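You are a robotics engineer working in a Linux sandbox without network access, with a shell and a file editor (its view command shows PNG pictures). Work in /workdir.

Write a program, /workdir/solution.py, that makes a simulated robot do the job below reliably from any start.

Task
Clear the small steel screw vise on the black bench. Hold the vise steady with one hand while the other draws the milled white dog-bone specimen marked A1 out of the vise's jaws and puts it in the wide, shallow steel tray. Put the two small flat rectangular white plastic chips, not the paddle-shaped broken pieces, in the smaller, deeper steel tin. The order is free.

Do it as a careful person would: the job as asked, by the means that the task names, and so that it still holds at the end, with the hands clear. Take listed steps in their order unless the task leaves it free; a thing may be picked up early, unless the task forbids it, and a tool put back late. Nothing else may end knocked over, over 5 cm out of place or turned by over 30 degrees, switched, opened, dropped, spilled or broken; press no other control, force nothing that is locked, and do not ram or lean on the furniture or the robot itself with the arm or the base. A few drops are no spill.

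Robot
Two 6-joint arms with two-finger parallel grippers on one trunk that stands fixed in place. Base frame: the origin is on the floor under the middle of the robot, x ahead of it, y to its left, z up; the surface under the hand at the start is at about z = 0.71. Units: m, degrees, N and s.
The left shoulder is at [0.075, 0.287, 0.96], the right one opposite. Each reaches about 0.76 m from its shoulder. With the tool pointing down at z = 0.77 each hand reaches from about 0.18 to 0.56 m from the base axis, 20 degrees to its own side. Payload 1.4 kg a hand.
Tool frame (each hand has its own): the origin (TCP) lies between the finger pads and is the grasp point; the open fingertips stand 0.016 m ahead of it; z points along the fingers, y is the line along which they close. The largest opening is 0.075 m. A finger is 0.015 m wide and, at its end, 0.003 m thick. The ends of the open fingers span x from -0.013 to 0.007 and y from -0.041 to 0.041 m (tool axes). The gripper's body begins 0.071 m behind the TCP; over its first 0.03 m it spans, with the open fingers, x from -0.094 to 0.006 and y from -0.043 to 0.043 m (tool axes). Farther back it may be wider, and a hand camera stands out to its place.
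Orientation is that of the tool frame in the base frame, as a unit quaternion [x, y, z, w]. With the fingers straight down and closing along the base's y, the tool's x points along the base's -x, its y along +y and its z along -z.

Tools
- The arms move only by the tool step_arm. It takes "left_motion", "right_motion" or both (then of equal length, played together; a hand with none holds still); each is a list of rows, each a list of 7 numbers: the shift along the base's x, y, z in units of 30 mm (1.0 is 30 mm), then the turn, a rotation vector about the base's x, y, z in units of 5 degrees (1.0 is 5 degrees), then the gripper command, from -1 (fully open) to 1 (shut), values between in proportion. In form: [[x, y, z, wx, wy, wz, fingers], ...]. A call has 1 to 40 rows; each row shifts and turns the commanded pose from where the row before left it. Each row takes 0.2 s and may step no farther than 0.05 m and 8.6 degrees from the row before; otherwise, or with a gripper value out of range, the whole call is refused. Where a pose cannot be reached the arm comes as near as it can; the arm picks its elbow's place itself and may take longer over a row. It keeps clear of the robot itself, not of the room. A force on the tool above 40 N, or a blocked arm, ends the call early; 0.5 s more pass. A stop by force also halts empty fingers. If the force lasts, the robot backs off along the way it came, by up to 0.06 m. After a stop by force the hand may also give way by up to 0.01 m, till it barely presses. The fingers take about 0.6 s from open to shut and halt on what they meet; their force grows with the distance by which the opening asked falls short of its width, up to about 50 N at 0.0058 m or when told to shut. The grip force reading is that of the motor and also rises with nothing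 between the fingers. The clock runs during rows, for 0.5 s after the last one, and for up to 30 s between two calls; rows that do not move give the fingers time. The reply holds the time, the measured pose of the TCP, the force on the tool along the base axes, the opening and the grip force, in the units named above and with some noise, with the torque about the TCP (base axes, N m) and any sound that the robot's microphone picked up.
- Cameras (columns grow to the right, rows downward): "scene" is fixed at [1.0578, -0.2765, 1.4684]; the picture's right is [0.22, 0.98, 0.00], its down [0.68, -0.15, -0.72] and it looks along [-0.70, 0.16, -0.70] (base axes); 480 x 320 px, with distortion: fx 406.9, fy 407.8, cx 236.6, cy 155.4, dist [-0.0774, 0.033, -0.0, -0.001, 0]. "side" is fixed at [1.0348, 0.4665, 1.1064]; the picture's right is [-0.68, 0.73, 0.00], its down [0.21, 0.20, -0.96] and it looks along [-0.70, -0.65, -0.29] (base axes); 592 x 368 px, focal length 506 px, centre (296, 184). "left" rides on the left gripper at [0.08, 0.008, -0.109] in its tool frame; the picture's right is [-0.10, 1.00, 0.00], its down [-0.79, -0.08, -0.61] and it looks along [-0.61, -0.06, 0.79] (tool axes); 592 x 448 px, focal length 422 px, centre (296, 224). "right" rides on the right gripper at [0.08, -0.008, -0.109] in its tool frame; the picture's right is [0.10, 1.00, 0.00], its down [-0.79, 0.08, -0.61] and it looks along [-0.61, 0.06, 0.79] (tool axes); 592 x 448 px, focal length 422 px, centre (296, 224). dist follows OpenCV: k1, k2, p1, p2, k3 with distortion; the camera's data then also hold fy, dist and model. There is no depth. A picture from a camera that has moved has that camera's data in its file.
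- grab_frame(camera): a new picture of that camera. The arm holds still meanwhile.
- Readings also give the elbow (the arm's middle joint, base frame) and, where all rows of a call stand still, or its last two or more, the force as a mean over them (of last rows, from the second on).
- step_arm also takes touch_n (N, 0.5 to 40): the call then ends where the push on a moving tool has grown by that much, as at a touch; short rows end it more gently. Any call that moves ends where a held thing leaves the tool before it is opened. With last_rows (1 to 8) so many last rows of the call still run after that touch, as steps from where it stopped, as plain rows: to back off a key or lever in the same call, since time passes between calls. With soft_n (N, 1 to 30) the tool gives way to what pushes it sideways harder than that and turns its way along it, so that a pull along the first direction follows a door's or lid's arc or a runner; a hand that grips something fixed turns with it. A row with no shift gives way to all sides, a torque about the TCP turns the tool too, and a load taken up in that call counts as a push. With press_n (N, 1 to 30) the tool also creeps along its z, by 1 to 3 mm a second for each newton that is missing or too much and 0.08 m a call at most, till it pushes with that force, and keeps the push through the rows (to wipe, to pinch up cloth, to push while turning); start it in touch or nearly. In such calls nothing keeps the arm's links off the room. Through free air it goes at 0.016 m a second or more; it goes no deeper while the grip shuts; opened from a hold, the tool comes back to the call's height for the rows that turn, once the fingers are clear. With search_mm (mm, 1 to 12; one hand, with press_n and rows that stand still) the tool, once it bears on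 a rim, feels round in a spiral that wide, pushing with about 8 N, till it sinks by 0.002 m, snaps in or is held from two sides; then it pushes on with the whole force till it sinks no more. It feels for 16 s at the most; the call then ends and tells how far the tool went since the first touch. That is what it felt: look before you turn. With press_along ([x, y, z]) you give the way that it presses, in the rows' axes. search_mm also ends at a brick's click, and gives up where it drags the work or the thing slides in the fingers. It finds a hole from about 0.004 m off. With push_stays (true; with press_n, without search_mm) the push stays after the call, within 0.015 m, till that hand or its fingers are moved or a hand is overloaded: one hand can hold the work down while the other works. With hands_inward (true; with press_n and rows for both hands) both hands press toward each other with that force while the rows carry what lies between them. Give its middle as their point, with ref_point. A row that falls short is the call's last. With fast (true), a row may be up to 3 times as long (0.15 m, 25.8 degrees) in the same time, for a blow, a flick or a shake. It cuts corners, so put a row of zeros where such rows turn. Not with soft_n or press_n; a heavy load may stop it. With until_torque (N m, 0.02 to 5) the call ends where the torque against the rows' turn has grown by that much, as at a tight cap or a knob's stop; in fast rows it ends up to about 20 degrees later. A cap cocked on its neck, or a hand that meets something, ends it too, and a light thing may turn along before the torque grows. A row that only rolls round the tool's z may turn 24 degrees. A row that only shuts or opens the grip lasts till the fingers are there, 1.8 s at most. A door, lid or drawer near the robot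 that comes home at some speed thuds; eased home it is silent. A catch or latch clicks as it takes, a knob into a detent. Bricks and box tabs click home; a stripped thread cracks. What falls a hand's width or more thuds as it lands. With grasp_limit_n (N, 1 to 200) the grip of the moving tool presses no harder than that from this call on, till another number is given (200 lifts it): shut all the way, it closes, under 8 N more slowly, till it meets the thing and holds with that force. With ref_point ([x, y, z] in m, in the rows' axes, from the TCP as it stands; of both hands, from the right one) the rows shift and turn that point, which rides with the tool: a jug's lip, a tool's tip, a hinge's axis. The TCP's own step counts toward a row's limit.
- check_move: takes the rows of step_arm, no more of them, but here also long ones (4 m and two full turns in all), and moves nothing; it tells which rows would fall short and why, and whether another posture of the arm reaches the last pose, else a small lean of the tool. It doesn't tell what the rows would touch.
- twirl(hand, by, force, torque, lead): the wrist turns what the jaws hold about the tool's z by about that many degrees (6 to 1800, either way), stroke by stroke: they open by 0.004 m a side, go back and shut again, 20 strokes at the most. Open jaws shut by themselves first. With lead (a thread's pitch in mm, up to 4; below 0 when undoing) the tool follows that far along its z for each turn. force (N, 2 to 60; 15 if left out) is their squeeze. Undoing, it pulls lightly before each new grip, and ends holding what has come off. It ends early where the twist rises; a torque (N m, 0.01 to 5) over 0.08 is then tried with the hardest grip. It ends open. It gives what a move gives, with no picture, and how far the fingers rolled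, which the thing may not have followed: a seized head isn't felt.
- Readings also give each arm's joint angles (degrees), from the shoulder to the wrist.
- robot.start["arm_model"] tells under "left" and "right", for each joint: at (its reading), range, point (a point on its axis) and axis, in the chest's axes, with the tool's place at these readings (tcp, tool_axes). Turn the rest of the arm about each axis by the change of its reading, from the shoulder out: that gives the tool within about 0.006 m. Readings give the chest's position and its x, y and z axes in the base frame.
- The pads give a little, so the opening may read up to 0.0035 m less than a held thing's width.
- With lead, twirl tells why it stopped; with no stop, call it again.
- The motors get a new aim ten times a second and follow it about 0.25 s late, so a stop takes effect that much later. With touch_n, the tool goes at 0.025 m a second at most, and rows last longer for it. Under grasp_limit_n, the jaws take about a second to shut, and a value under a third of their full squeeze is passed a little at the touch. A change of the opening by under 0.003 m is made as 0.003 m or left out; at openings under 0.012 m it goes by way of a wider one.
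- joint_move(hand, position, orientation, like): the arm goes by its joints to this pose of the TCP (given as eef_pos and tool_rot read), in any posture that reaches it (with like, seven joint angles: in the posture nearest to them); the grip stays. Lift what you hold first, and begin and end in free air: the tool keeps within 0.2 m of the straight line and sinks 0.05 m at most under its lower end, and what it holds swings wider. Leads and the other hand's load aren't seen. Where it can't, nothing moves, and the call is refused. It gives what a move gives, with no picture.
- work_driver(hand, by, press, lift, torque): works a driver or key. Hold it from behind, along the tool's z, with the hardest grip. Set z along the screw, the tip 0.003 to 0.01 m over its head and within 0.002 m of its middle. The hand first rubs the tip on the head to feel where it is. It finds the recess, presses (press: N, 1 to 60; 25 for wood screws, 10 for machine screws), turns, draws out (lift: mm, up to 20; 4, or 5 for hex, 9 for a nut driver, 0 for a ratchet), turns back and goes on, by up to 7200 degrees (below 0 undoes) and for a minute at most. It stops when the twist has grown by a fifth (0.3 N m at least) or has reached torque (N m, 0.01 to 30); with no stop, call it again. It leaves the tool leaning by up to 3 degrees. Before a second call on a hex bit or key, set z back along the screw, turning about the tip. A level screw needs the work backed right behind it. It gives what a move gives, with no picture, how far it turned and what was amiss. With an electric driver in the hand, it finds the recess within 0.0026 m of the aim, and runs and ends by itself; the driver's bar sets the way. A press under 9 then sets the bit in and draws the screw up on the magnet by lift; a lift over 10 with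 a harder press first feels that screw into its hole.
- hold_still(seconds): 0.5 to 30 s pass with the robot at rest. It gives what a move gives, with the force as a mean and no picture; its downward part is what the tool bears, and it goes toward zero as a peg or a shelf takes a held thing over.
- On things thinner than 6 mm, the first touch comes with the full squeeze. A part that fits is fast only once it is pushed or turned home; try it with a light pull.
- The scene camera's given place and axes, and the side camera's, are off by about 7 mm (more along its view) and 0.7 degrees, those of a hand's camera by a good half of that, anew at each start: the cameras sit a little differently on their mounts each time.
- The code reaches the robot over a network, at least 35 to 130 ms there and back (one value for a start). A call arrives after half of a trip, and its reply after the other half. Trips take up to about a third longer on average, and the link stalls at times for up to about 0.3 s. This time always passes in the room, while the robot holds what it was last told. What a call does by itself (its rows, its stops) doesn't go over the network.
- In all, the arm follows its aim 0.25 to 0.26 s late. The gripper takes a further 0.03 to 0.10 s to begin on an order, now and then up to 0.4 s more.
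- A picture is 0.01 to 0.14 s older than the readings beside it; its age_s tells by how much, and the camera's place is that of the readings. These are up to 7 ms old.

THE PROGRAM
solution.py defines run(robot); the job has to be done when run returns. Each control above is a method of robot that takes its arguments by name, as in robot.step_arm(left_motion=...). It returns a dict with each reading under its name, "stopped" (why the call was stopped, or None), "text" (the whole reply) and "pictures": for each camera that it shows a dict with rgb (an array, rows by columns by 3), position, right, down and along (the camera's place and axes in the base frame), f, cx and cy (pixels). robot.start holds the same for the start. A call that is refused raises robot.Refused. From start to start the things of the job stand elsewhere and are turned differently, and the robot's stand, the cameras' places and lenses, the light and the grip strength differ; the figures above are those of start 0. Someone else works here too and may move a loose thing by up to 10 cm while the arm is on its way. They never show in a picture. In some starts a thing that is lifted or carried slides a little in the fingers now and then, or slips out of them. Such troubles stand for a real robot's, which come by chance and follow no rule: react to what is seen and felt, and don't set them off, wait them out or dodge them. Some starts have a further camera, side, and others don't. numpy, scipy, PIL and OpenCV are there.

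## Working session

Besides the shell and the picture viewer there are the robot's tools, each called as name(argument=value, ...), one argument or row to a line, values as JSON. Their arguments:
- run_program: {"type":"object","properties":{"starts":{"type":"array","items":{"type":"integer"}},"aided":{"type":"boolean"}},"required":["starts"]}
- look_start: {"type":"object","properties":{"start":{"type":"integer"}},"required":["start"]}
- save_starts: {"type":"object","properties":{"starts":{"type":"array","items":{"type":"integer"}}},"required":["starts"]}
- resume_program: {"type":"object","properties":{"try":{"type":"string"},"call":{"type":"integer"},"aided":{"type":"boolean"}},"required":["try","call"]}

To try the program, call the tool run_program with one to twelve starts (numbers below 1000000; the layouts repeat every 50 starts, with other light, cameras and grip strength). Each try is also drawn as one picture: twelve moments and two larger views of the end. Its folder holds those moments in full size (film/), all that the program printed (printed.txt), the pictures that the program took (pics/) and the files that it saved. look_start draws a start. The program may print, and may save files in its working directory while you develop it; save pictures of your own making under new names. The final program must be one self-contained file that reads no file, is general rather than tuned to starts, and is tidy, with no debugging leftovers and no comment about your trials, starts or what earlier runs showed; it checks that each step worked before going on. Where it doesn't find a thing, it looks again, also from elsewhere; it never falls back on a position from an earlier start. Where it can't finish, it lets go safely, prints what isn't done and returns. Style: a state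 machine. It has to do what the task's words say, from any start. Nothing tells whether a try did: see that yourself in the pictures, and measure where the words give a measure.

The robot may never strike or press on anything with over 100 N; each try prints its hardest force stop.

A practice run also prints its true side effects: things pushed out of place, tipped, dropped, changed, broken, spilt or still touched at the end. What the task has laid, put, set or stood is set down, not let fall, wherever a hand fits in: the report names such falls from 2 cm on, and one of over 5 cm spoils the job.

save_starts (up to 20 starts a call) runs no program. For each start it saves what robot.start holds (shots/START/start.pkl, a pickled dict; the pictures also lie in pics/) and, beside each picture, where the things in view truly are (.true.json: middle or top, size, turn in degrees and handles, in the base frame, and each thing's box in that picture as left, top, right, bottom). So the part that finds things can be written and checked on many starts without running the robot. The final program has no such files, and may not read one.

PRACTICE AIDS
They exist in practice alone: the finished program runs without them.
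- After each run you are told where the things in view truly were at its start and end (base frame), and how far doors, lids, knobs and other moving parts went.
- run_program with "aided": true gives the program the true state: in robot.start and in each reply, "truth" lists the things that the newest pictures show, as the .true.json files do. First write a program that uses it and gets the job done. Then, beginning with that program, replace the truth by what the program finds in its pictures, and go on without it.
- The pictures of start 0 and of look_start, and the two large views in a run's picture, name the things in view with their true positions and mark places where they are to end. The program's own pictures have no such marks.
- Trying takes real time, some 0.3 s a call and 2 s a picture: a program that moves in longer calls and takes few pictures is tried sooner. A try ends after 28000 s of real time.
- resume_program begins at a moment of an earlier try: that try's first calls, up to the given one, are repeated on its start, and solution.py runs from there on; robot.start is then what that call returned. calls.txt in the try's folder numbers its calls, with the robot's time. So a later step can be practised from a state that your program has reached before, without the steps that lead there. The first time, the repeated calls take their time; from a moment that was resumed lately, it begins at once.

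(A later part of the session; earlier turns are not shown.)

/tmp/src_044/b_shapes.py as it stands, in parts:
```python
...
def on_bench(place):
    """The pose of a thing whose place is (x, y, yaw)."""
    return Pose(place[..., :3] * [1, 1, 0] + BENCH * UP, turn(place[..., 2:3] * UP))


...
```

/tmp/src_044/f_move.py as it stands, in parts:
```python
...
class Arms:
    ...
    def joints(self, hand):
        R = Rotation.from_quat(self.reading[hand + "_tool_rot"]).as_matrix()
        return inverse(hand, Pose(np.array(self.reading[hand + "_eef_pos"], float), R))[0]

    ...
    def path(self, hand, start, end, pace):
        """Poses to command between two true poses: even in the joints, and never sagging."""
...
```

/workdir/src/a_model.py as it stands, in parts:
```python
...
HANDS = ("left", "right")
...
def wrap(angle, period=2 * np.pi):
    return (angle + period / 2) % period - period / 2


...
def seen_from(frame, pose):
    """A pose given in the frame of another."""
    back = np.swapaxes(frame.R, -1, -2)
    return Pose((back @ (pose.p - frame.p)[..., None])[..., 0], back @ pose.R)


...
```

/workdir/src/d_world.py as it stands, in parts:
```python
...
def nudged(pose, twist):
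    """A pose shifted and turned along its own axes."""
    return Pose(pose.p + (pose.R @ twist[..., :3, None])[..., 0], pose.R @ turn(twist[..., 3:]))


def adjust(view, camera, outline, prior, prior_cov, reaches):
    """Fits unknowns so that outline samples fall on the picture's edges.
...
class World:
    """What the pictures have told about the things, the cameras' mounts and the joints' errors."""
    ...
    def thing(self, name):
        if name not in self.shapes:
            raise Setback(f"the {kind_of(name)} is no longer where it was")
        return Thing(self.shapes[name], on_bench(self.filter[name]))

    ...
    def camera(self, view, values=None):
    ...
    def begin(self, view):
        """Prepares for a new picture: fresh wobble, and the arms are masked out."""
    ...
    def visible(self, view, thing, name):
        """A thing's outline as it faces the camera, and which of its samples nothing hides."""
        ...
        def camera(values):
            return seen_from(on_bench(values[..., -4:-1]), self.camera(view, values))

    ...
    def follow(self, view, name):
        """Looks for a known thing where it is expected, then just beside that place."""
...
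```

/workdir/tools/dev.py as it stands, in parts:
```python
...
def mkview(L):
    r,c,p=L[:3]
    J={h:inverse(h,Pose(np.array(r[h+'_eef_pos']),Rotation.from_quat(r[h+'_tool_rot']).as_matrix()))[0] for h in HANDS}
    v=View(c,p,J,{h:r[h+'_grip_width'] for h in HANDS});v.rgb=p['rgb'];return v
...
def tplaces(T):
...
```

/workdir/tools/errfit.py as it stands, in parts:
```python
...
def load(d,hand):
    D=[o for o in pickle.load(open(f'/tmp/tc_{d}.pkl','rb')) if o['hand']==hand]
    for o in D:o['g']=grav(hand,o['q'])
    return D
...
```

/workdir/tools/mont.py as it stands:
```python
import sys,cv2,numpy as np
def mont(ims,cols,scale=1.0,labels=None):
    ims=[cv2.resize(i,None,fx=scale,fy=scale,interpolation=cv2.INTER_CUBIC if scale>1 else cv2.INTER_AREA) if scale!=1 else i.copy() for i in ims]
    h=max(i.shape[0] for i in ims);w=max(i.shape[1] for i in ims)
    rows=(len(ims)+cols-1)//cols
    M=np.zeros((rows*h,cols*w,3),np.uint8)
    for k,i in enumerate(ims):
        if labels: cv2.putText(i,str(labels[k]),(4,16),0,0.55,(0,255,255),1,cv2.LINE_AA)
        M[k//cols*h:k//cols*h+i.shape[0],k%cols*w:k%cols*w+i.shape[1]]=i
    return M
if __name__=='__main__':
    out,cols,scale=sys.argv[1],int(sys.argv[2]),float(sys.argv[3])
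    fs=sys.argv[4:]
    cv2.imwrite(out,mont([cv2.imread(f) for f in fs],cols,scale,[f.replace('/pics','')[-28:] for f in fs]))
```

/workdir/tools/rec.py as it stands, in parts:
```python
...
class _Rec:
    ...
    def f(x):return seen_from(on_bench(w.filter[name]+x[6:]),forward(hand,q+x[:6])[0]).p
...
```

```bash
cd /workdir && python3 tools/mont.py v/a.png 3 0.9 runs/045_start74/o23.jpg runs/043_start38/o22.jpg runs/045_start73/o32.jpg runs/045_start130/o28.jpg runs/043_start33/o22.jpg runs/044_start81/o33.jpg; python3 tools/sum.py '03[3-9]*' '04*' | grep "take spec" | grep "w2 " | awk '{print}' | sed -E 's/ put .*//' | cut -c1-150 | awk '{k=($3 ~ /s/)?"seen":"unseen"; f=($0 ~ /!!/)?"fail":"ok"; c[k" "f]++; if(k=="unseen"||f=="fail")print} END{for(x in c)print x,c[x]}'
```

```text
  take specr#53 p22R p23Rvs5 (634 16 19.1 y5 l13 t42) s1.4/1.6/1.5 w2 o22 c4.7 sp17 d(2 0 -0) w1.5 g22
  take specl#66 p29L p30Lv6s5 (685 59 18.6 y-19 l-12 t47) s1.7/1.8/1.7 w2 o22 c9.2 sp10 d(2 0 0) w1.8 g20
  take specr#58 p22R p23Rs4 (693 -48 19.4 y8 l14 t48) s1.8/2.1/1.9 w2 o22 c9.2 sp8 d(2 0 0) w1.7 g20
  take specr#50 p21Rv4 p22Rvs12c (637 -60 17.3 y10 l10 t38) s1.2/1.3/1.2 w2 o22 c4.3 sp29 d(4 1 2) w1.6 g23
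  take specr#52 p21R p22Rs7 (655 -3 18.0 y10 l13 t44) s1.7/1.9/1.9 w2 o22 c6.0 sp13 d(2 0 0) w1.4 g21
unseen ok 5
seen ok 25Traceback (most recent call last):
  File "/workdir/tools/sum.py", line 5, in <module>
    L=open(d+'/dev.txt').read().split('\n');out=[];last='';pics=0
      ~~~~^^^^^^^^^^^^^^
FileNotFoundError: [Errno 2] No such file or directory: '/workdir/runs/036_start127/dev.txt'
```

View /workdir/v/a.png

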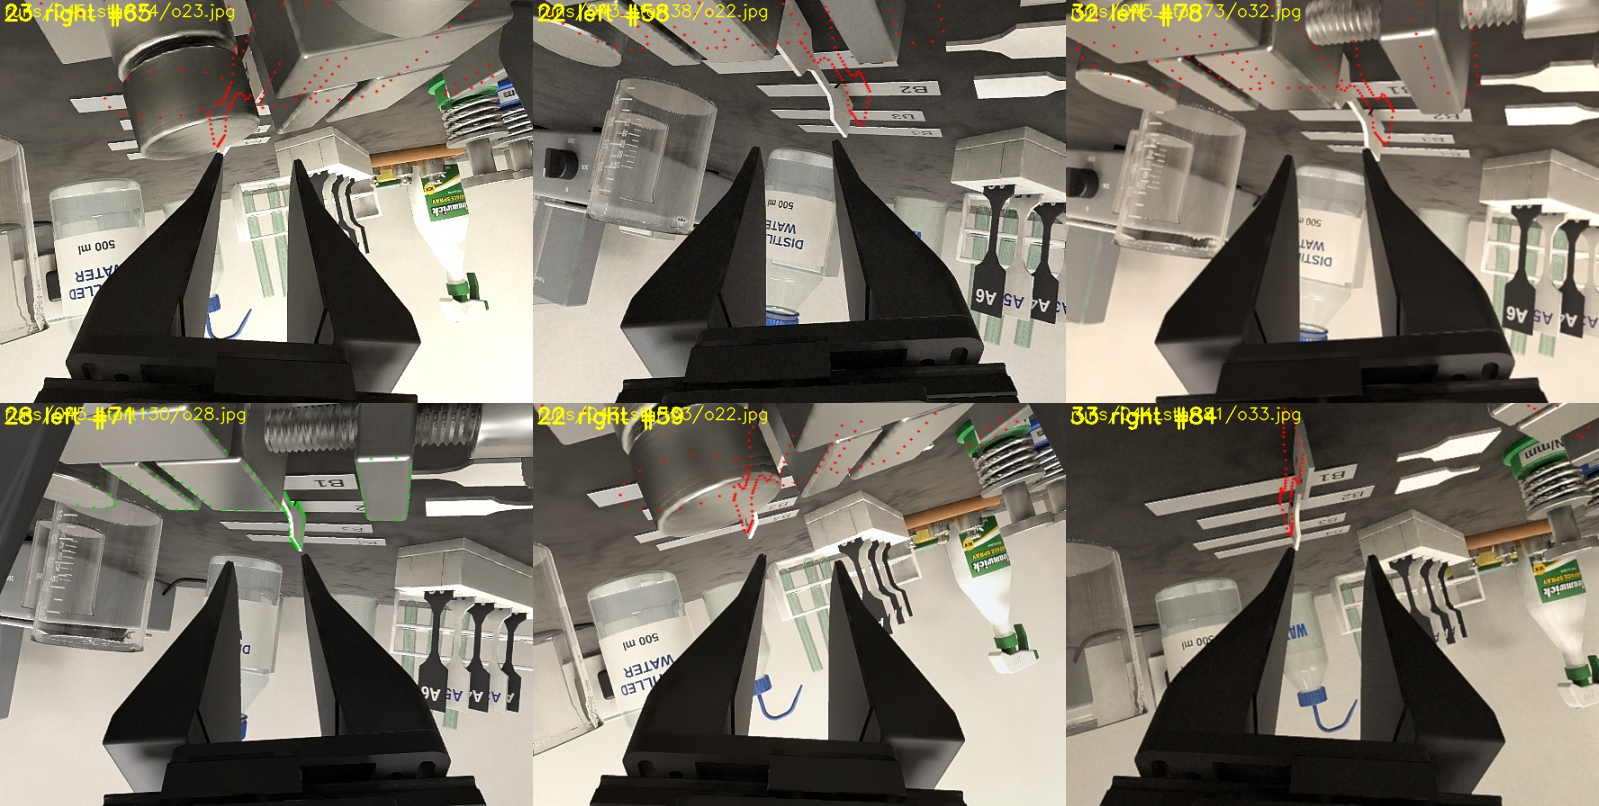

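```bash
cd /workdir && cat > tools/sagdata.py <<'EOF'
# true camera poses (with information) from logged aided pictures
from dev import *
import os,re
cv2.setNumThreads(1)
out=[]
for d in sorted(sum([glob.glob('/workdir/runs/'+p) for p in sys.argv[2:]],[])):
    if not os.path.exists(d+'/log.pkl'):continue
    LOG=pickle.load(open(d+'/log.pkl','rb'));t=open(d+'/dev.txt').read()
    for m in re.finditer(r'PIC (\d+) #\d+ (left|right)([^\n]*)',t):
        i=int(m[1]);L=LOG[i]
        if len(L)<6 or not L[3] or i>60:continue
        names=[n for n in('vise','tin','tray') if ' '+n+'[' in m[3]]
        if not names:continue
        w=World(['left','right']);f=w.filter;f.names,f.mean,f.cov,sh,wanted=L[5];w.shapes={n:globals()[k] for n,k in sh.items()};w.anchored=set(HANDS)
        v=mkview(L);w.begin(v);TP=dict(tplaces(L[3]));mount=w.filter[v.name].copy()
        for n in names:
            if n not in TP or n not in w.shapes or not w.follow(v,n):continue
            th=w.thing(n);o,shown=w.visible(v,th,n)
            if shown.mean()<.5:continue
            rel=seen_from(th.pose,w.camera(v))
            mean,cov,hit=adjust(v,lambda x:nudged(rel,x[...,:6]),[p[shown] for p in o],np.r_[np.zeros(6),.3],np.diag(np.r_[[.03]*3,[.1]*3,.4]**2),[3,2.5,2,2])
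            rel=nudged(rel,mean[:6]);tp=TP[n].copy();tp[2]=w.filter[n][2]+wrap(tp[2]-w.filter[n][2],th.shape.period);T=on_bench(tp)
            out.append(dict(run=d.split('/')[-1],i=i,hand=v.name,thing=n,q=v.joints[v.name],given=tuple(v.given),true=(T.p+T.R@rel.p,T.R@rel.R),cov=cov[:6,:6],score=hit.mean(),mount=mount,at=T.p,width=v.openings[v.name]))
pickle.dump(out,open(sys.argv[1],'wb'));print(len(out))
EOF
cd tools; (timeout 560 python3 sagdata.py /tmp/sagA.pkl '033*' '034*' '044*' > /tmp/a.txt 2>&1 &); timeout 560 python3 sagdata.py /tmp/sagB.pkl '035*' '039*' '045*'; sleep 20; cat /tmp/a.txt
```

```text
652
772
```

```bash
cd /workdir && ls && cat tools/build.sh && wc -l src/*.py && ls runs | tail -5
```

```text
dev.txt
pics
runs
shots
solution.py
src
start0
tools
v
#!/bin/bash
cd /workdir; cat src/[a-g]_*.py > solution.py; if [ "$1" = dev ]; then cat tools/rec.py >> solution.py; fi; python3 -m py_compile solution.py && rm -rf __pycache__
  182 src/a_model.py
  107 src/b_shapes.py
  194 src/c_see.py
  413 src/d_world.py
  306 src/e_plan.py
  168 src/f_move.py
  453 src/g_job.py
 1823 total
045_start138
045_start505
045_start73
045_start74
045_start88
```

```bash
cd /workdir && cat src/a_model.py src/b_shapes.py src/c_see.py
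```

```text
"""Clears the screw vise: the specimen goes into the tray, the two chips into the tin.

The things are found by fitting their outlines to the camera pictures. The same fits feed a
Kalman filter that learns how far each arm truly is from its readings. Grips are chosen by
sampling hand poses against an arm model, and a state machine carries them out and checks them.
Lengths are in metres and angles in radians unless a name or comment says otherwise.
"""
from collections import Counter, namedtuple
from copy import copy, deepcopy
from itertools import product

import cv2
import numpy as np
from scipy.spatial.transform import Rotation

BENCH = 0.71
UP = np.array([0.0, 0.0, 1.0])
HANDS = ("left", "right")
SIDE = {"left": 1, "right": -1}
OTHER = {"left": "right", "right": "left"}
DEG = np.pi / 180

Pose = namedtuple("Pose", "p R")


class Setback(Exception):
    """A step did not work out and has to be tried anew."""


def unit(v):
    return v / np.maximum(np.linalg.norm(v, axis=-1, keepdims=True), 1e-9)


def dot(a, b):
    return (a * b).sum(-1)


def turn(vector):
    """Rotation matrix (or matrices) of a rotation vector."""
    return Rotation.from_rotvec(vector).as_matrix()


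def turn_between(start, end):
    """Rotation vector that takes one orientation to another."""
    return Rotation.from_matrix(end @ np.swapaxes(start, -1, -2)).as_rotvec()


def heading(angle):
    return np.stack([np.cos(angle), np.sin(angle), 0 * angle], -1)


def wrap(angle, period=2 * np.pi):
    return (angle + period / 2) % period - period / 2


def shifted(pose, shift):
    return Pose(pose.p + shift, pose.R)


def pick(poses, index):
    return Pose(poses.p[index], poses.R[index])


def to_base(pose, points):
    """Points given in the frame of a pose (or of many poses), in the base frame."""
    return points @ np.swapaxes(pose.R, -1, -2) + pose.p[..., None, :]


def seen_from(frame, pose):
    """A pose given in the frame of another."""
    back = np.swapaxes(frame.R, -1, -2)
    return Pose((back @ (pose.p - frame.p)[..., None])[..., 0], back @ pose.R)


def carried(pose, start, end):
    """Where a pose goes when it rides with a frame from start to end."""
    inner = seen_from(start, pose)
    return Pose(end.p + inner.p @ end.R.T, end.R @ inner.R)


# ---------------------------------------------------------------------------------- the robot

UPPER_ARM, FOREARM, WRIST_LINK = 0.264, np.hypot(0.245, 0.06), 0.074
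FOREARM_BEND = np.arctan2(0.06, 0.245)
SHOULDER_OFFSET = 0.02
WRIST_TO_TCP = np.array([0.044, 0.0, 0.1663])
JOINT_LOW = np.array([-140, -80, 14, -85, 6, -113]) * DEG
JOINT_HIGH = np.array([165, 112, 168, 85, 174, 113]) * DEG
FINGERTIP = 0.016
WIDEST = 0.075
CAMERA_PLACE = {hand: np.array([0.08, 0.008 * side, -0.109]) for hand, side in SIDE.items()}
CAMERA_AIM = unit(np.array([-0.385, 0.0, 0.923]))

# Spheres (x, y, z, radius in the tool frame) that cover one shut finger, and the rest of a hand.
FINGER = np.array([(x, r, z, r) for z, r, row in (
    (0.014, 0.002, (0.004, -0.004)), (0.007, 0.003, (0.003, -0.004, -0.011)),
    (-0.002, 0.0045, (0.002, -0.009, -0.019)), (-0.014, 0.0065, (0.0, -0.015, -0.029)),
    (-0.028, 0.009, (-0.002, -0.022, -0.042)), (-0.046, 0.012, (-0.005, -0.03, -0.052)),
    (-0.054, 0.012, (-0.08,))) for x in row])
PALM = np.array([(x, y, -0.068, 0.014) for x in (-0.008, -0.032, -0.056, -0.08)
                 for y in (-0.029, 0.0, 0.029)])
HOUSING = np.array([(-0.082, 0, -0.095, 0.017), (0.087, 0, -0.118, 0.021)]
                   + [(-0.044, 0, z, 0.031) for z in (-0.095, -0.12, -0.145, -0.17, -0.19)]
                   + [(x, 0, -0.118, 0.007) for x in (0.0, 0.02, 0.04, 0.06)])
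FINGERS = np.vstack([FINGER, FINGER * [1, -1, 1, 1]])
FINGER_COUNT = len(FINGERS)
ABOVE_PADS = np.flatnonzero(FINGERS[:, 2] < -0.01)


def shoulder(hand):
    return np.array([0.06, 0.3 * SIDE[hand], 0.96])


def forward(hand, q):
    """Tool pose at joint angles q, with the elbow, the two wrist points and the wrist's axis."""
    side = SIDE[hand]
    swing, lift, bend, pitch, yaw, roll = np.moveaxis(q, -1, 0)[..., None]
    out = heading(-side * swing[..., 0])
    across = np.cross(UP, out)

    def in_plane(angle):
        return out * np.sin(angle) + UP * np.cos(angle)

    elbow = shoulder(hand) + SHOULDER_OFFSET * out + UPPER_ARM * in_plane(lift)
    first = elbow + FOREARM * in_plane(lift + bend - FOREARM_BEND)
    link = in_plane(lift + bend + pitch)
    second = first + WRIST_LINK * link
    axis = np.cross(link, across)
    z = link * np.sin(yaw) - side * across * np.cos(yaw)
    y = np.cross(axis, z) * np.cos(roll) - side * axis * np.sin(roll)
    R = np.stack([np.cross(y, z), y, z], -1)
    return Pose(second + R @ WRIST_TO_TCP, R), (elbow, first, second, axis)


def inverse(hand, pose):
    """Joint angles for a tool pose, and how much reach is to spare (below 0: not reachable)."""
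    side = SIDE[hand]
    wrist = pose.p - pose.R @ WRIST_TO_TCP - shoulder(hand)
    swing = np.arctan2(wrist[..., 1], wrist[..., 0])
    out = heading(swing)
    across = np.cross(UP, out)
    x, y, z = np.moveaxis(pose.R, -1, 0)
    link = unit(z - across * dot(z, across)[..., None])
    axis = np.cross(link, across)
    first = wrist - SHOULDER_OFFSET * out - WRIST_LINK * link
    span = np.linalg.norm(first, axis=-1)

    def corner(a, b, opposite):
        return np.arccos(np.clip((a * a + b * b - opposite ** 2) / (2 * a * b), -1, 1))

    lift = np.arctan2(dot(first, out), first[..., 2]) - corner(UPPER_ARM, span, FOREARM)
    bend = np.pi - corner(UPPER_ARM, FOREARM, span) + FOREARM_BEND
    pitch = wrap(np.arctan2(dot(link, out), link[..., 2]) - lift - bend)
    yaw = np.pi / 2 + side * np.arcsin(np.clip(dot(z, across), -1, 1))
    roll = -side * np.arctan2(dot(y, axis), -dot(x, axis))
    q = np.stack([-side * swing, lift, bend, pitch, yaw, roll], -1)
    slack = np.minimum(q - JOINT_LOW, JOINT_HIGH - q)[..., [0, 1, 3, 4, 5]].min(-1)
    return q, np.minimum(UPPER_ARM + FOREARM - span, 0.2 * slack)


def finger_centres(pose, opening):
    spread = np.sign(FINGERS[:, 1:2]) * [0, 0.5, 0] * np.asarray(opening)[..., None, None]
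    return to_base(pose, FINGERS[:, :3] + spread)


def arm_spheres(hand, pose, opening):
    """Centres and radii of the spheres that cover fingers, hand and forearm, in that order."""
    body = np.vstack([PALM, HOUSING])
    elbow, first, second, axis = forward(hand, inverse(hand, pose)[0])[1]
    links = [second + 0.062 * axis, 0.6 * first + 0.4 * second + 0.05 * axis]
    links += [first + (elbow - first) * share for share in np.linspace(0, 1, 6)]
    centres = [finger_centres(pose, opening), to_base(pose, body[:, :3]), np.stack(links, -2)]
    return np.concatenate(centres, -2), np.r_[FINGERS[:, 3], body[:, 3], 0.036, 0.035, [0.043] * 6]


def tool_turn(yaw, tilt, lean):
    """Fingers down and closing along y, turned by yaw, with the closing line raised by lean and
    the fingers swung about it by tilt, away from the hand's camera."""
    angles = np.stack([yaw, lean, -tilt], -1)
    return Rotation.from_euler("ZXY", angles).as_matrix() @ np.diag([-1.0, 1.0, -1.0])


# --------------------------------------------------------------------------------- the things
# Shapes are written in millimetres, in the thing's own frame, with the origin on the bench.

def rectangle(x0, x1, y0, y1, z):
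    return np.array([(x0, y0, z), (x1, y0, z), (x1, y1, z), (x0, y1, z)], float)


def rounded(length, width, radius, z, middle=(0, 0)):
    corners = []
    for quarter, (sx, sy) in enumerate([(1, 1), (-1, 1), (-1, -1), (1, -1)]):
        centre = [middle[0] + sx * (length / 2 - radius), middle[1] + sy * (width / 2 - radius), z]
        corners += list(centre + radius * heading(np.pi / 2 * (quarter + np.linspace(0, 1, 5))))
    return np.array(corners)


def sides(corners, leave_out=()):
    """The sides of a level, anticlockwise outline as (start, end, outward)."""
    return [(a, b, unit(np.cross(b - a, UP)))
            for i, (a, b) in enumerate(zip(corners, np.roll(corners, -1, 0)))
            if i not in leave_out and np.linalg.norm(b - a) > 1]


class Shape:
    """Samples along the outline of a thing's bright faces, and boxes that cover its body."""

    def __init__(self, outline, boxes, spacing, period=np.pi, upright=False, margins=0):
        samples = []
        for number, (start, end, outward) in enumerate(outline):
            count = max(1, round(np.linalg.norm(end - start) / spacing))
            for share in 0.5 + 0.9 * ((np.arange(count) + 0.5) / count - 0.5):
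                samples.append([*(start + share * (end - start)) / 1000, *unit(end - start),
                                *outward, number])
        self.points, self.along, self.outward, side = np.split(np.array(samples), [3, 6, 9], 1)
        self.side = side[:, 0].astype(int)
        bounds = np.array(boxes, float).reshape(-1, 3, 2) / 1000
        self.box_middle, self.box_half = bounds.mean(2), np.diff(bounds)[..., 0] / 2
        self.radius = np.linalg.norm(self.points[:, :2], axis=1).max()
        self.period, self.upright, self.margins = period, upright, np.array(margins) / 1000


def container(length, width, radius, height, spacing):
    x, y = length / 2, width / 2
    walls = [(-x, x, y - 7, y), (-x, x, -y, 7 - y), (x - 7, x, -y, y), (-x, 7 - x, -y, y)]
    return Shape(sides(rounded(length, width, radius, height)),
                 [(*wall, 0, height) for wall in walls], spacing)


def dog_bone(middle_height=None):
    """The specimen lying flat or, with the height of its middle given, standing on edge."""
    half = [(10, 2.2), (14.5, 3.1), (19, 5.6), (22.5, 10), (50, 10)]
    half = [(-x, y) for x, y in half[::-1]] + half
    corners = np.array([(x, -y, 0) for x, y in half] + [(-x, y, 0) for x, y in half], float)
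    if middle_height is None:
        return Shape(sides(corners + 3 * UP), [(-50, 50, -10, 10, 0, 3)], 3.5)
    outline = []
    for start, end, (x, y, _) in sides(corners):
        # Seen from +y, the upper outline is that of the far face and the lower that of the near.
        ends = [np.array([a, -np.sign(y), middle_height + b]) for a, b, _ in (start, end)]
        outline.append((*ends, np.array([x, -y, y])))
    return Shape(outline, [(-50, 50, -1, 1, middle_height - 10, middle_height + 10)], 3.5,
                 upright=True)


VISE = Shape(
    sides(rectangle(-8.8, 37, -53.8, 54.7, 14.7))                    # base plate
    + sides(rectangle(-6.7, 8.6, -16.8, 22.7, 42.7), [1])            # block
    + sides(rectangle(9, 36.9, -8.6, 1.5, 42.7), [3])                # fixed jaw
    + sides(rectangle(9, 36.9, 5.6, 24.7, 42.7), [3])                # moving jaw
    + sides(rectangle(7.2, 36.9, 46.2, 54.8, 44.7))                  # screw bracket
    + sides(rounded(24.8, 24.8, 12.4, 43.6, (21.2, -30))),           # post
    [(-8.8, 37, -54, 54.7, 0, 14.7), (-6.7, 9, -17, 23, 14, 42.7), (9, 37, -9, 24.7, 14, 42.7),
     (7.2, 37, 46.2, 54.8, 14, 44.7), (-37, -7, -10.5, 15.5, 17, 43), (10, 32.5, -41, -19, 14, 43.6),
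     (18, 26, 24, 64, 26, 34), (16, 28, 64, 72, 24, 36), (11, 33, 72, 88, 19, 41)],
    4, period=2 * np.pi, margins=[0] * 8 + [3])                      # a touch would turn the knob
TRAY = container(200, 129, 12.7, 35, 6)
TIN = container(119.5, 89.5, 10.7, 50, 4.5)
CHIP = Shape(sides(rectangle(-15, 15, -9, 9, 4)), [(-15, 15, -9, 9, 0, 4)], 3)
CHIP_FACE = np.array([(x, y, 4) for x in range(-12, 13, 2) for y in range(-6, 7, 2)]) / 1000
STANDING, CLAMPED, LYING = dog_bone(10.8), dog_bone(30), dog_bone()
SHAPES = {"tin": [TIN], "tray": [TRAY], "vise": [VISE], "specimen": [STANDING, LYING, CLAMPED],
          "chip": [CHIP]}


def on_bench(place):
    """The pose of a thing whose place is (x, y, yaw)."""
    return Pose(place[..., :3] * [1, 1, 0] + BENCH * UP, turn(place[..., 2:3] * UP))


class Thing(namedtuple("Thing", "shape pose")):
    def local(self, points):
        return (points - self.pose.p) @ self.pose.R

    def distance(self, points):
        """Signed distance of points from the thing's body and its margins."""
        gap = np.abs(self.local(points)[..., None, :] - self.shape.box_middle) - self.shape.box_half
        gap = np.linalg.norm(np.maximum(gap, 0), axis=-1) + np.minimum(gap.max(-1), 0)
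        return (gap - self.shape.margins).min(-1)

    def hides(self, points, eye):
        """Which points the thing hides from an eye (or from each of many)."""
        start = self.local(points)[:, None] - self.shape.box_middle
        way = unit(self.local(eye)[..., None, :] - self.local(points))[..., None, :] + 1e-9
        a, b = (self.shape.box_half - start) / way, (-self.shape.box_half - start) / way
        enter, leave = np.minimum(a, b).max(-1), np.maximum(a, b).min(-1)
        return (leave > np.maximum(enter + 0.001, 0.006)).any(-1)


# ------------------------------------------------------------------------------------- seeing

WORK_AREA = np.array([[0.26, -0.60], [0.88, 0.56]])
GRID_STEP = 0.006
GRID = np.stack(np.broadcast_arrays(np.arange(*WORK_AREA[:, 0], GRID_STEP)[:, None],
                                    np.arange(*WORK_AREA[:, 1], GRID_STEP), BENCH), -1)
CELL = 0.0015
DIRECTIONS = 24


class View:
    """One picture, with the camera's given pose and the arms' readings at the time."""

    def __init__(self, name, picture, joints, openings):
        self.name, self.joints, self.openings = name, joints, openings
        self.given = Pose(np.array(picture["position"], float), np.array(
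            [picture["right"], picture["down"], picture["along"]], float).T)
        self.f = picture["f"]
        self.K = np.array([[self.f, 0, picture["cx"]],
                           [0, picture.get("fy") or self.f, picture["cy"]], [0, 0, 1.0]])
        gray = np.asarray(picture["rgb"], np.float32).mean(2)
        self.gray = cv2.GaussianBlur(gray, (0, 0), 0.6)
        if picture.get("dist") is not None:
            lens = cv2.initUndistortRectifyMap(self.K, np.array(picture["dist"], float), None,
                                               self.K, gray.shape[::-1], cv2.CV_32FC1)
            self.gray = cv2.remap(self.gray, *lens, cv2.INTER_LINEAR, borderMode=cv2.BORDER_REPLICATE)
        self.free = np.zeros(gray.shape, np.uint8)
        self.free[2:-2, 2:-2] = 1

    def negative(self):
        view = copy(self)
        view.gray = 255 - self.gray
        return view

    def project(self, camera, points):
        rays = (points - camera.p[..., None, :]) @ camera.R @ self.K.T
        return rays[..., :2] / np.maximum(rays[..., 2:], 1e-3)

    def cover(self, camera, centres, radii):
        """Marks what lies behind a convex cluster of spheres as hidden."""
        depth = (centres - camera.p) @ camera.R[:, 2]
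        ahead = depth > radii + 0.01
        if ahead.any():
            ring = heading(np.arange(10) * np.pi / 5) @ camera.R.T
            rim = centres[ahead, None] + (radii[ahead, None, None] + 0.0015) * ring
            pixels = np.clip(self.project(camera, rim.reshape(-1, 3)), -5000, 5000)
            cv2.fillConvexPoly(self.free, cv2.convexHull(pixels.astype(np.int32)), 0)

    def shows(self, pixels):
        limit = np.array(self.free.shape[::-1]) - 1
        column, row = np.clip(np.round(pixels), 0, limit).astype(int).T
        return self.free[row, column] > 0

    def brightness(self, pixels):
        return cv2.remap(self.gray, pixels[None].astype(np.float32), None, cv2.INTER_LINEAR,
                         borderMode=cv2.BORDER_REPLICATE)[0]

    def outline(self, camera, points, along, outward):
        """Pixels of outline samples, and the outline's outward normals in the picture."""
        pixels = self.project(camera, points)
        normals = unit(self.project(camera, points + 1e-3 * along) - pixels)[:, ::-1] * [1, -1]
        away = dot(self.project(camera, points + 1e-3 * outward) - pixels, normals)
        return pixels, normals * np.where(away < 0, -1, 1)[:, None]

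    def edges(self, pixels, normals, reach):
        """Offset (px) of the nearest clear fall in brightness along each normal, and if there is one."""
        steps = np.arange(-reach - 1, reach + 1.01, 0.5)
        profile = 0
        for aside in (-1, 0, 1):
            at = (pixels + aside * normals[:, ::-1] * [1, -1])[:, None] + steps[:, None] * normals[:, None]
            profile = profile + cv2.remap(self.gray, at.astype(np.float32), None, cv2.INTER_LINEAR,
                                          borderMode=cv2.BORDER_REPLICATE) / 3
        fall = profile[:, :-2] - profile[:, 2:]
        before, here, after = fall[:, :-2], fall[:, 1:-1], fall[:, 2:]
        contrast = here / (profile[:, 2:-2] + 60) * (here >= before) * (here >= after)
        steps = steps[2:-2]
        best = (np.minimum(contrast, 0.15) * np.exp(-0.7 * (steps / reach) ** 2)).argmax(1)
        a, b, c, strength = (v[np.arange(len(best)), best] for v in (before, here, after, contrast))
        fine = np.clip(0.5 * (a - c) / np.minimum(a - 2 * b + c, -1e-3), -0.5, 0.5)
        return steps[best] + 0.5 * fine, strength > 0.04

    def edge_maps(self, camera, height, corner, size, slack):
        """For each direction, how strongly brightness falls that way on a level plane, cell by cell."""
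        to_picture = self.K @ camera.R.T @ np.c_[[CELL, 0, 0], [0, CELL, 0],
                                                 np.r_[corner, BENCH + height] - camera.p]
        flags = cv2.INTER_LINEAR | cv2.WARP_INVERSE_MAP
        plane = cv2.warpPerspective(self.gray, to_picture, size, flags=flags)
        free = cv2.warpPerspective(cv2.erode(self.free, np.ones((5, 5))), to_picture, size, flags=flags)
        coarse = max(1.0, 1.2 * (camera.p[2] - BENCH) / self.f / CELL)
        gx, gy = (cv2.Sobel(plane, cv2.CV_32F, *order) / -8 for order in ((1, 0), (0, 1)))
        fall = np.hypot(gx, gy) + 1e-3
        weight = np.clip(coarse * fall / (plane + 60) / 0.08 - 0.25, 0, 1) * free
        gx, gy = gx / fall, gy / fall
        spread = np.ones((2 * slack + 1,) * 2, np.uint8)
        return [cv2.dilate((np.clip(8 * (gx * x + gy * y) - 6.9, 0, 1) * weight * 100).astype(np.uint8), spread)
                for x, y, _ in heading(np.arange(DIRECTIONS) * 2 * np.pi / DIRECTIONS).tolist()]

    def search(self, camera, shape, count):
        """The places (x, y, yaw) where the picture is most like a shape's level edges."""
        rows, columns = np.nonzero(self.free[::16, ::16])
        rays = np.c_[16 * columns, 16 * rows, np.ones(len(rows))] @ np.linalg.inv(self.K).T @ camera.R.T
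        rays = rays[unit(rays)[:, 2] < -0.25]
        ground = (camera.p + rays * (BENCH - camera.p[2]) / rays[:, 2:])[:, :2]
        low = np.maximum(ground.min(0, initial=9), WORK_AREA[0])
        nx, ny = ((np.minimum(ground.max(0, initial=-9), WORK_AREA[1]) - low) / CELL).astype(int)
        if min(nx, ny) < 10:
            return []
        level = np.flatnonzero(np.abs(shape.along[:, 2]) < 0.1)
        level = level[::len(level) // 70 + 1]
        points = shape.points[level]
        facing = np.arctan2(shape.outward[level, 1], shape.outward[level, 0])
        pad, slack = int(shape.radius / CELL) + 2, 1 if shape.radius < 0.06 else 2
        heights = np.round(points[:, 2] / 0.005).astype(int)
        maps = {h: self.edge_maps(camera, points[heights == h, 2].mean(), low - pad * CELL,
                                  (int(nx + 2 * pad), int(ny + 2 * pad)), slack) for h in set(heights)}
        period = 2 * np.pi if shape.upright else shape.period
        step = min(2.5 * slack * CELL / shape.radius, 10 * DEG)
        best, best_yaw = np.zeros((ny, nx), np.uint16), np.zeros((ny, nx))
        for yaw in np.linspace(0, period, round(period / step), endpoint=False):
            cells = np.round(points @ turn(yaw * UP).T / CELL).astype(int) + pad
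            ways = np.round((facing + yaw) * DIRECTIONS / 2 / np.pi).astype(int) % DIRECTIONS
            total = np.zeros((ny, nx), np.uint16)
            for (i, j, _), h, way in zip(cells, heights, ways):
                total += maps[h][way][j:j + ny, i:i + nx]
            best_yaw[total > best] = yaw
            np.maximum(best, total, out=best)
        score = cv2.GaussianBlur(best.astype(np.float32), (0, 0), 0.7) / 100 / len(level)
        places = []
        while len(places) < count and score.max() > 0.25:
            j, i = np.unravel_index(score.argmax(), score.shape)
            places.append(np.r_[low + CELL * np.array([i, j]), best_yaw[j, i]])
            cv2.circle(score, (int(i), int(j)), 6, 0, -1)
        return places


class Filter:
    """A Gaussian estimate over named groups of unknowns."""

    def __init__(self):
        self.names, self.mean, self.cov = np.zeros(0, object), np.zeros(0), np.zeros((0, 0))

    def index(self, *names):
        return np.concatenate([np.flatnonzero(self.names == name) for name in names])

    def __getitem__(self, name):
        return self.mean[self.index(name)]

    def drop(self, name):
        keep = self.names != name
        self.names, self.mean, self.cov = self.names[keep], self.mean[keep], self.cov[np.ix_(keep, keep)]

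    def reset(self, name, sigma, mean=0.0):
        self.drop(name)
        self.names = np.r_[self.names, np.array([name] * len(sigma), object)]
        self.mean = np.r_[self.mean, mean + np.zeros(len(sigma))]
        self.cov = np.pad(self.cov, (0, len(sigma)))
        self.loosen(name, sigma)

    def duplicate(self, name, twin):
        """Adds a twin of a group; it goes on sharing what is learnt about that group's errors."""
        self.drop(twin)
        source = self.index(name)
        order = np.r_[np.arange(len(self.mean)), source]
        self.names = np.r_[self.names, np.array([twin] * len(source), object)]
        self.mean, self.cov = self.mean[order], self.cov[np.ix_(order, order)]

    def loosen(self, name, sigma):
        i = self.index(name)
        self.cov[i, i] += np.square(sigma)

    def accept(self, index, mean, cov):
        """Takes over a new estimate of some unknowns; the others follow by their correlation."""
        old = self.cov[np.ix_(index, index)]
        gain = np.linalg.solve(old, self.cov[index]).T
        self.mean = self.mean + gain @ (mean - self.mean[index])
        self.cov = self.cov + gain @ (cov - old) @ gain.T

    def replace(self, name, by, period, noise, limit):
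        """Puts a new sighting in the place of the old one. The two are merged if their squared
        distance, in standard deviations, is under the limit."""
        old, new = self.index(name), self.index(by)
        if len(old):
            H = np.eye(len(self.mean))[new] - np.eye(len(self.mean))[old]
            gap = H @ self.mean
            gap[2] = wrap(gap[2], period)
            self.mean[new[2]] = self.mean[old[2]] + gap[2]
            spread = H @ self.cov @ H.T + np.diag(np.square(noise))
            if gap @ np.linalg.solve(spread, gap) < limit:
                gain = np.linalg.solve(spread, H @ self.cov).T
                self.mean, self.cov = self.mean - gain @ gap, self.cov - gain @ spread @ gain.T
        self.drop(name)
        self.names[self.names == by] = name
```

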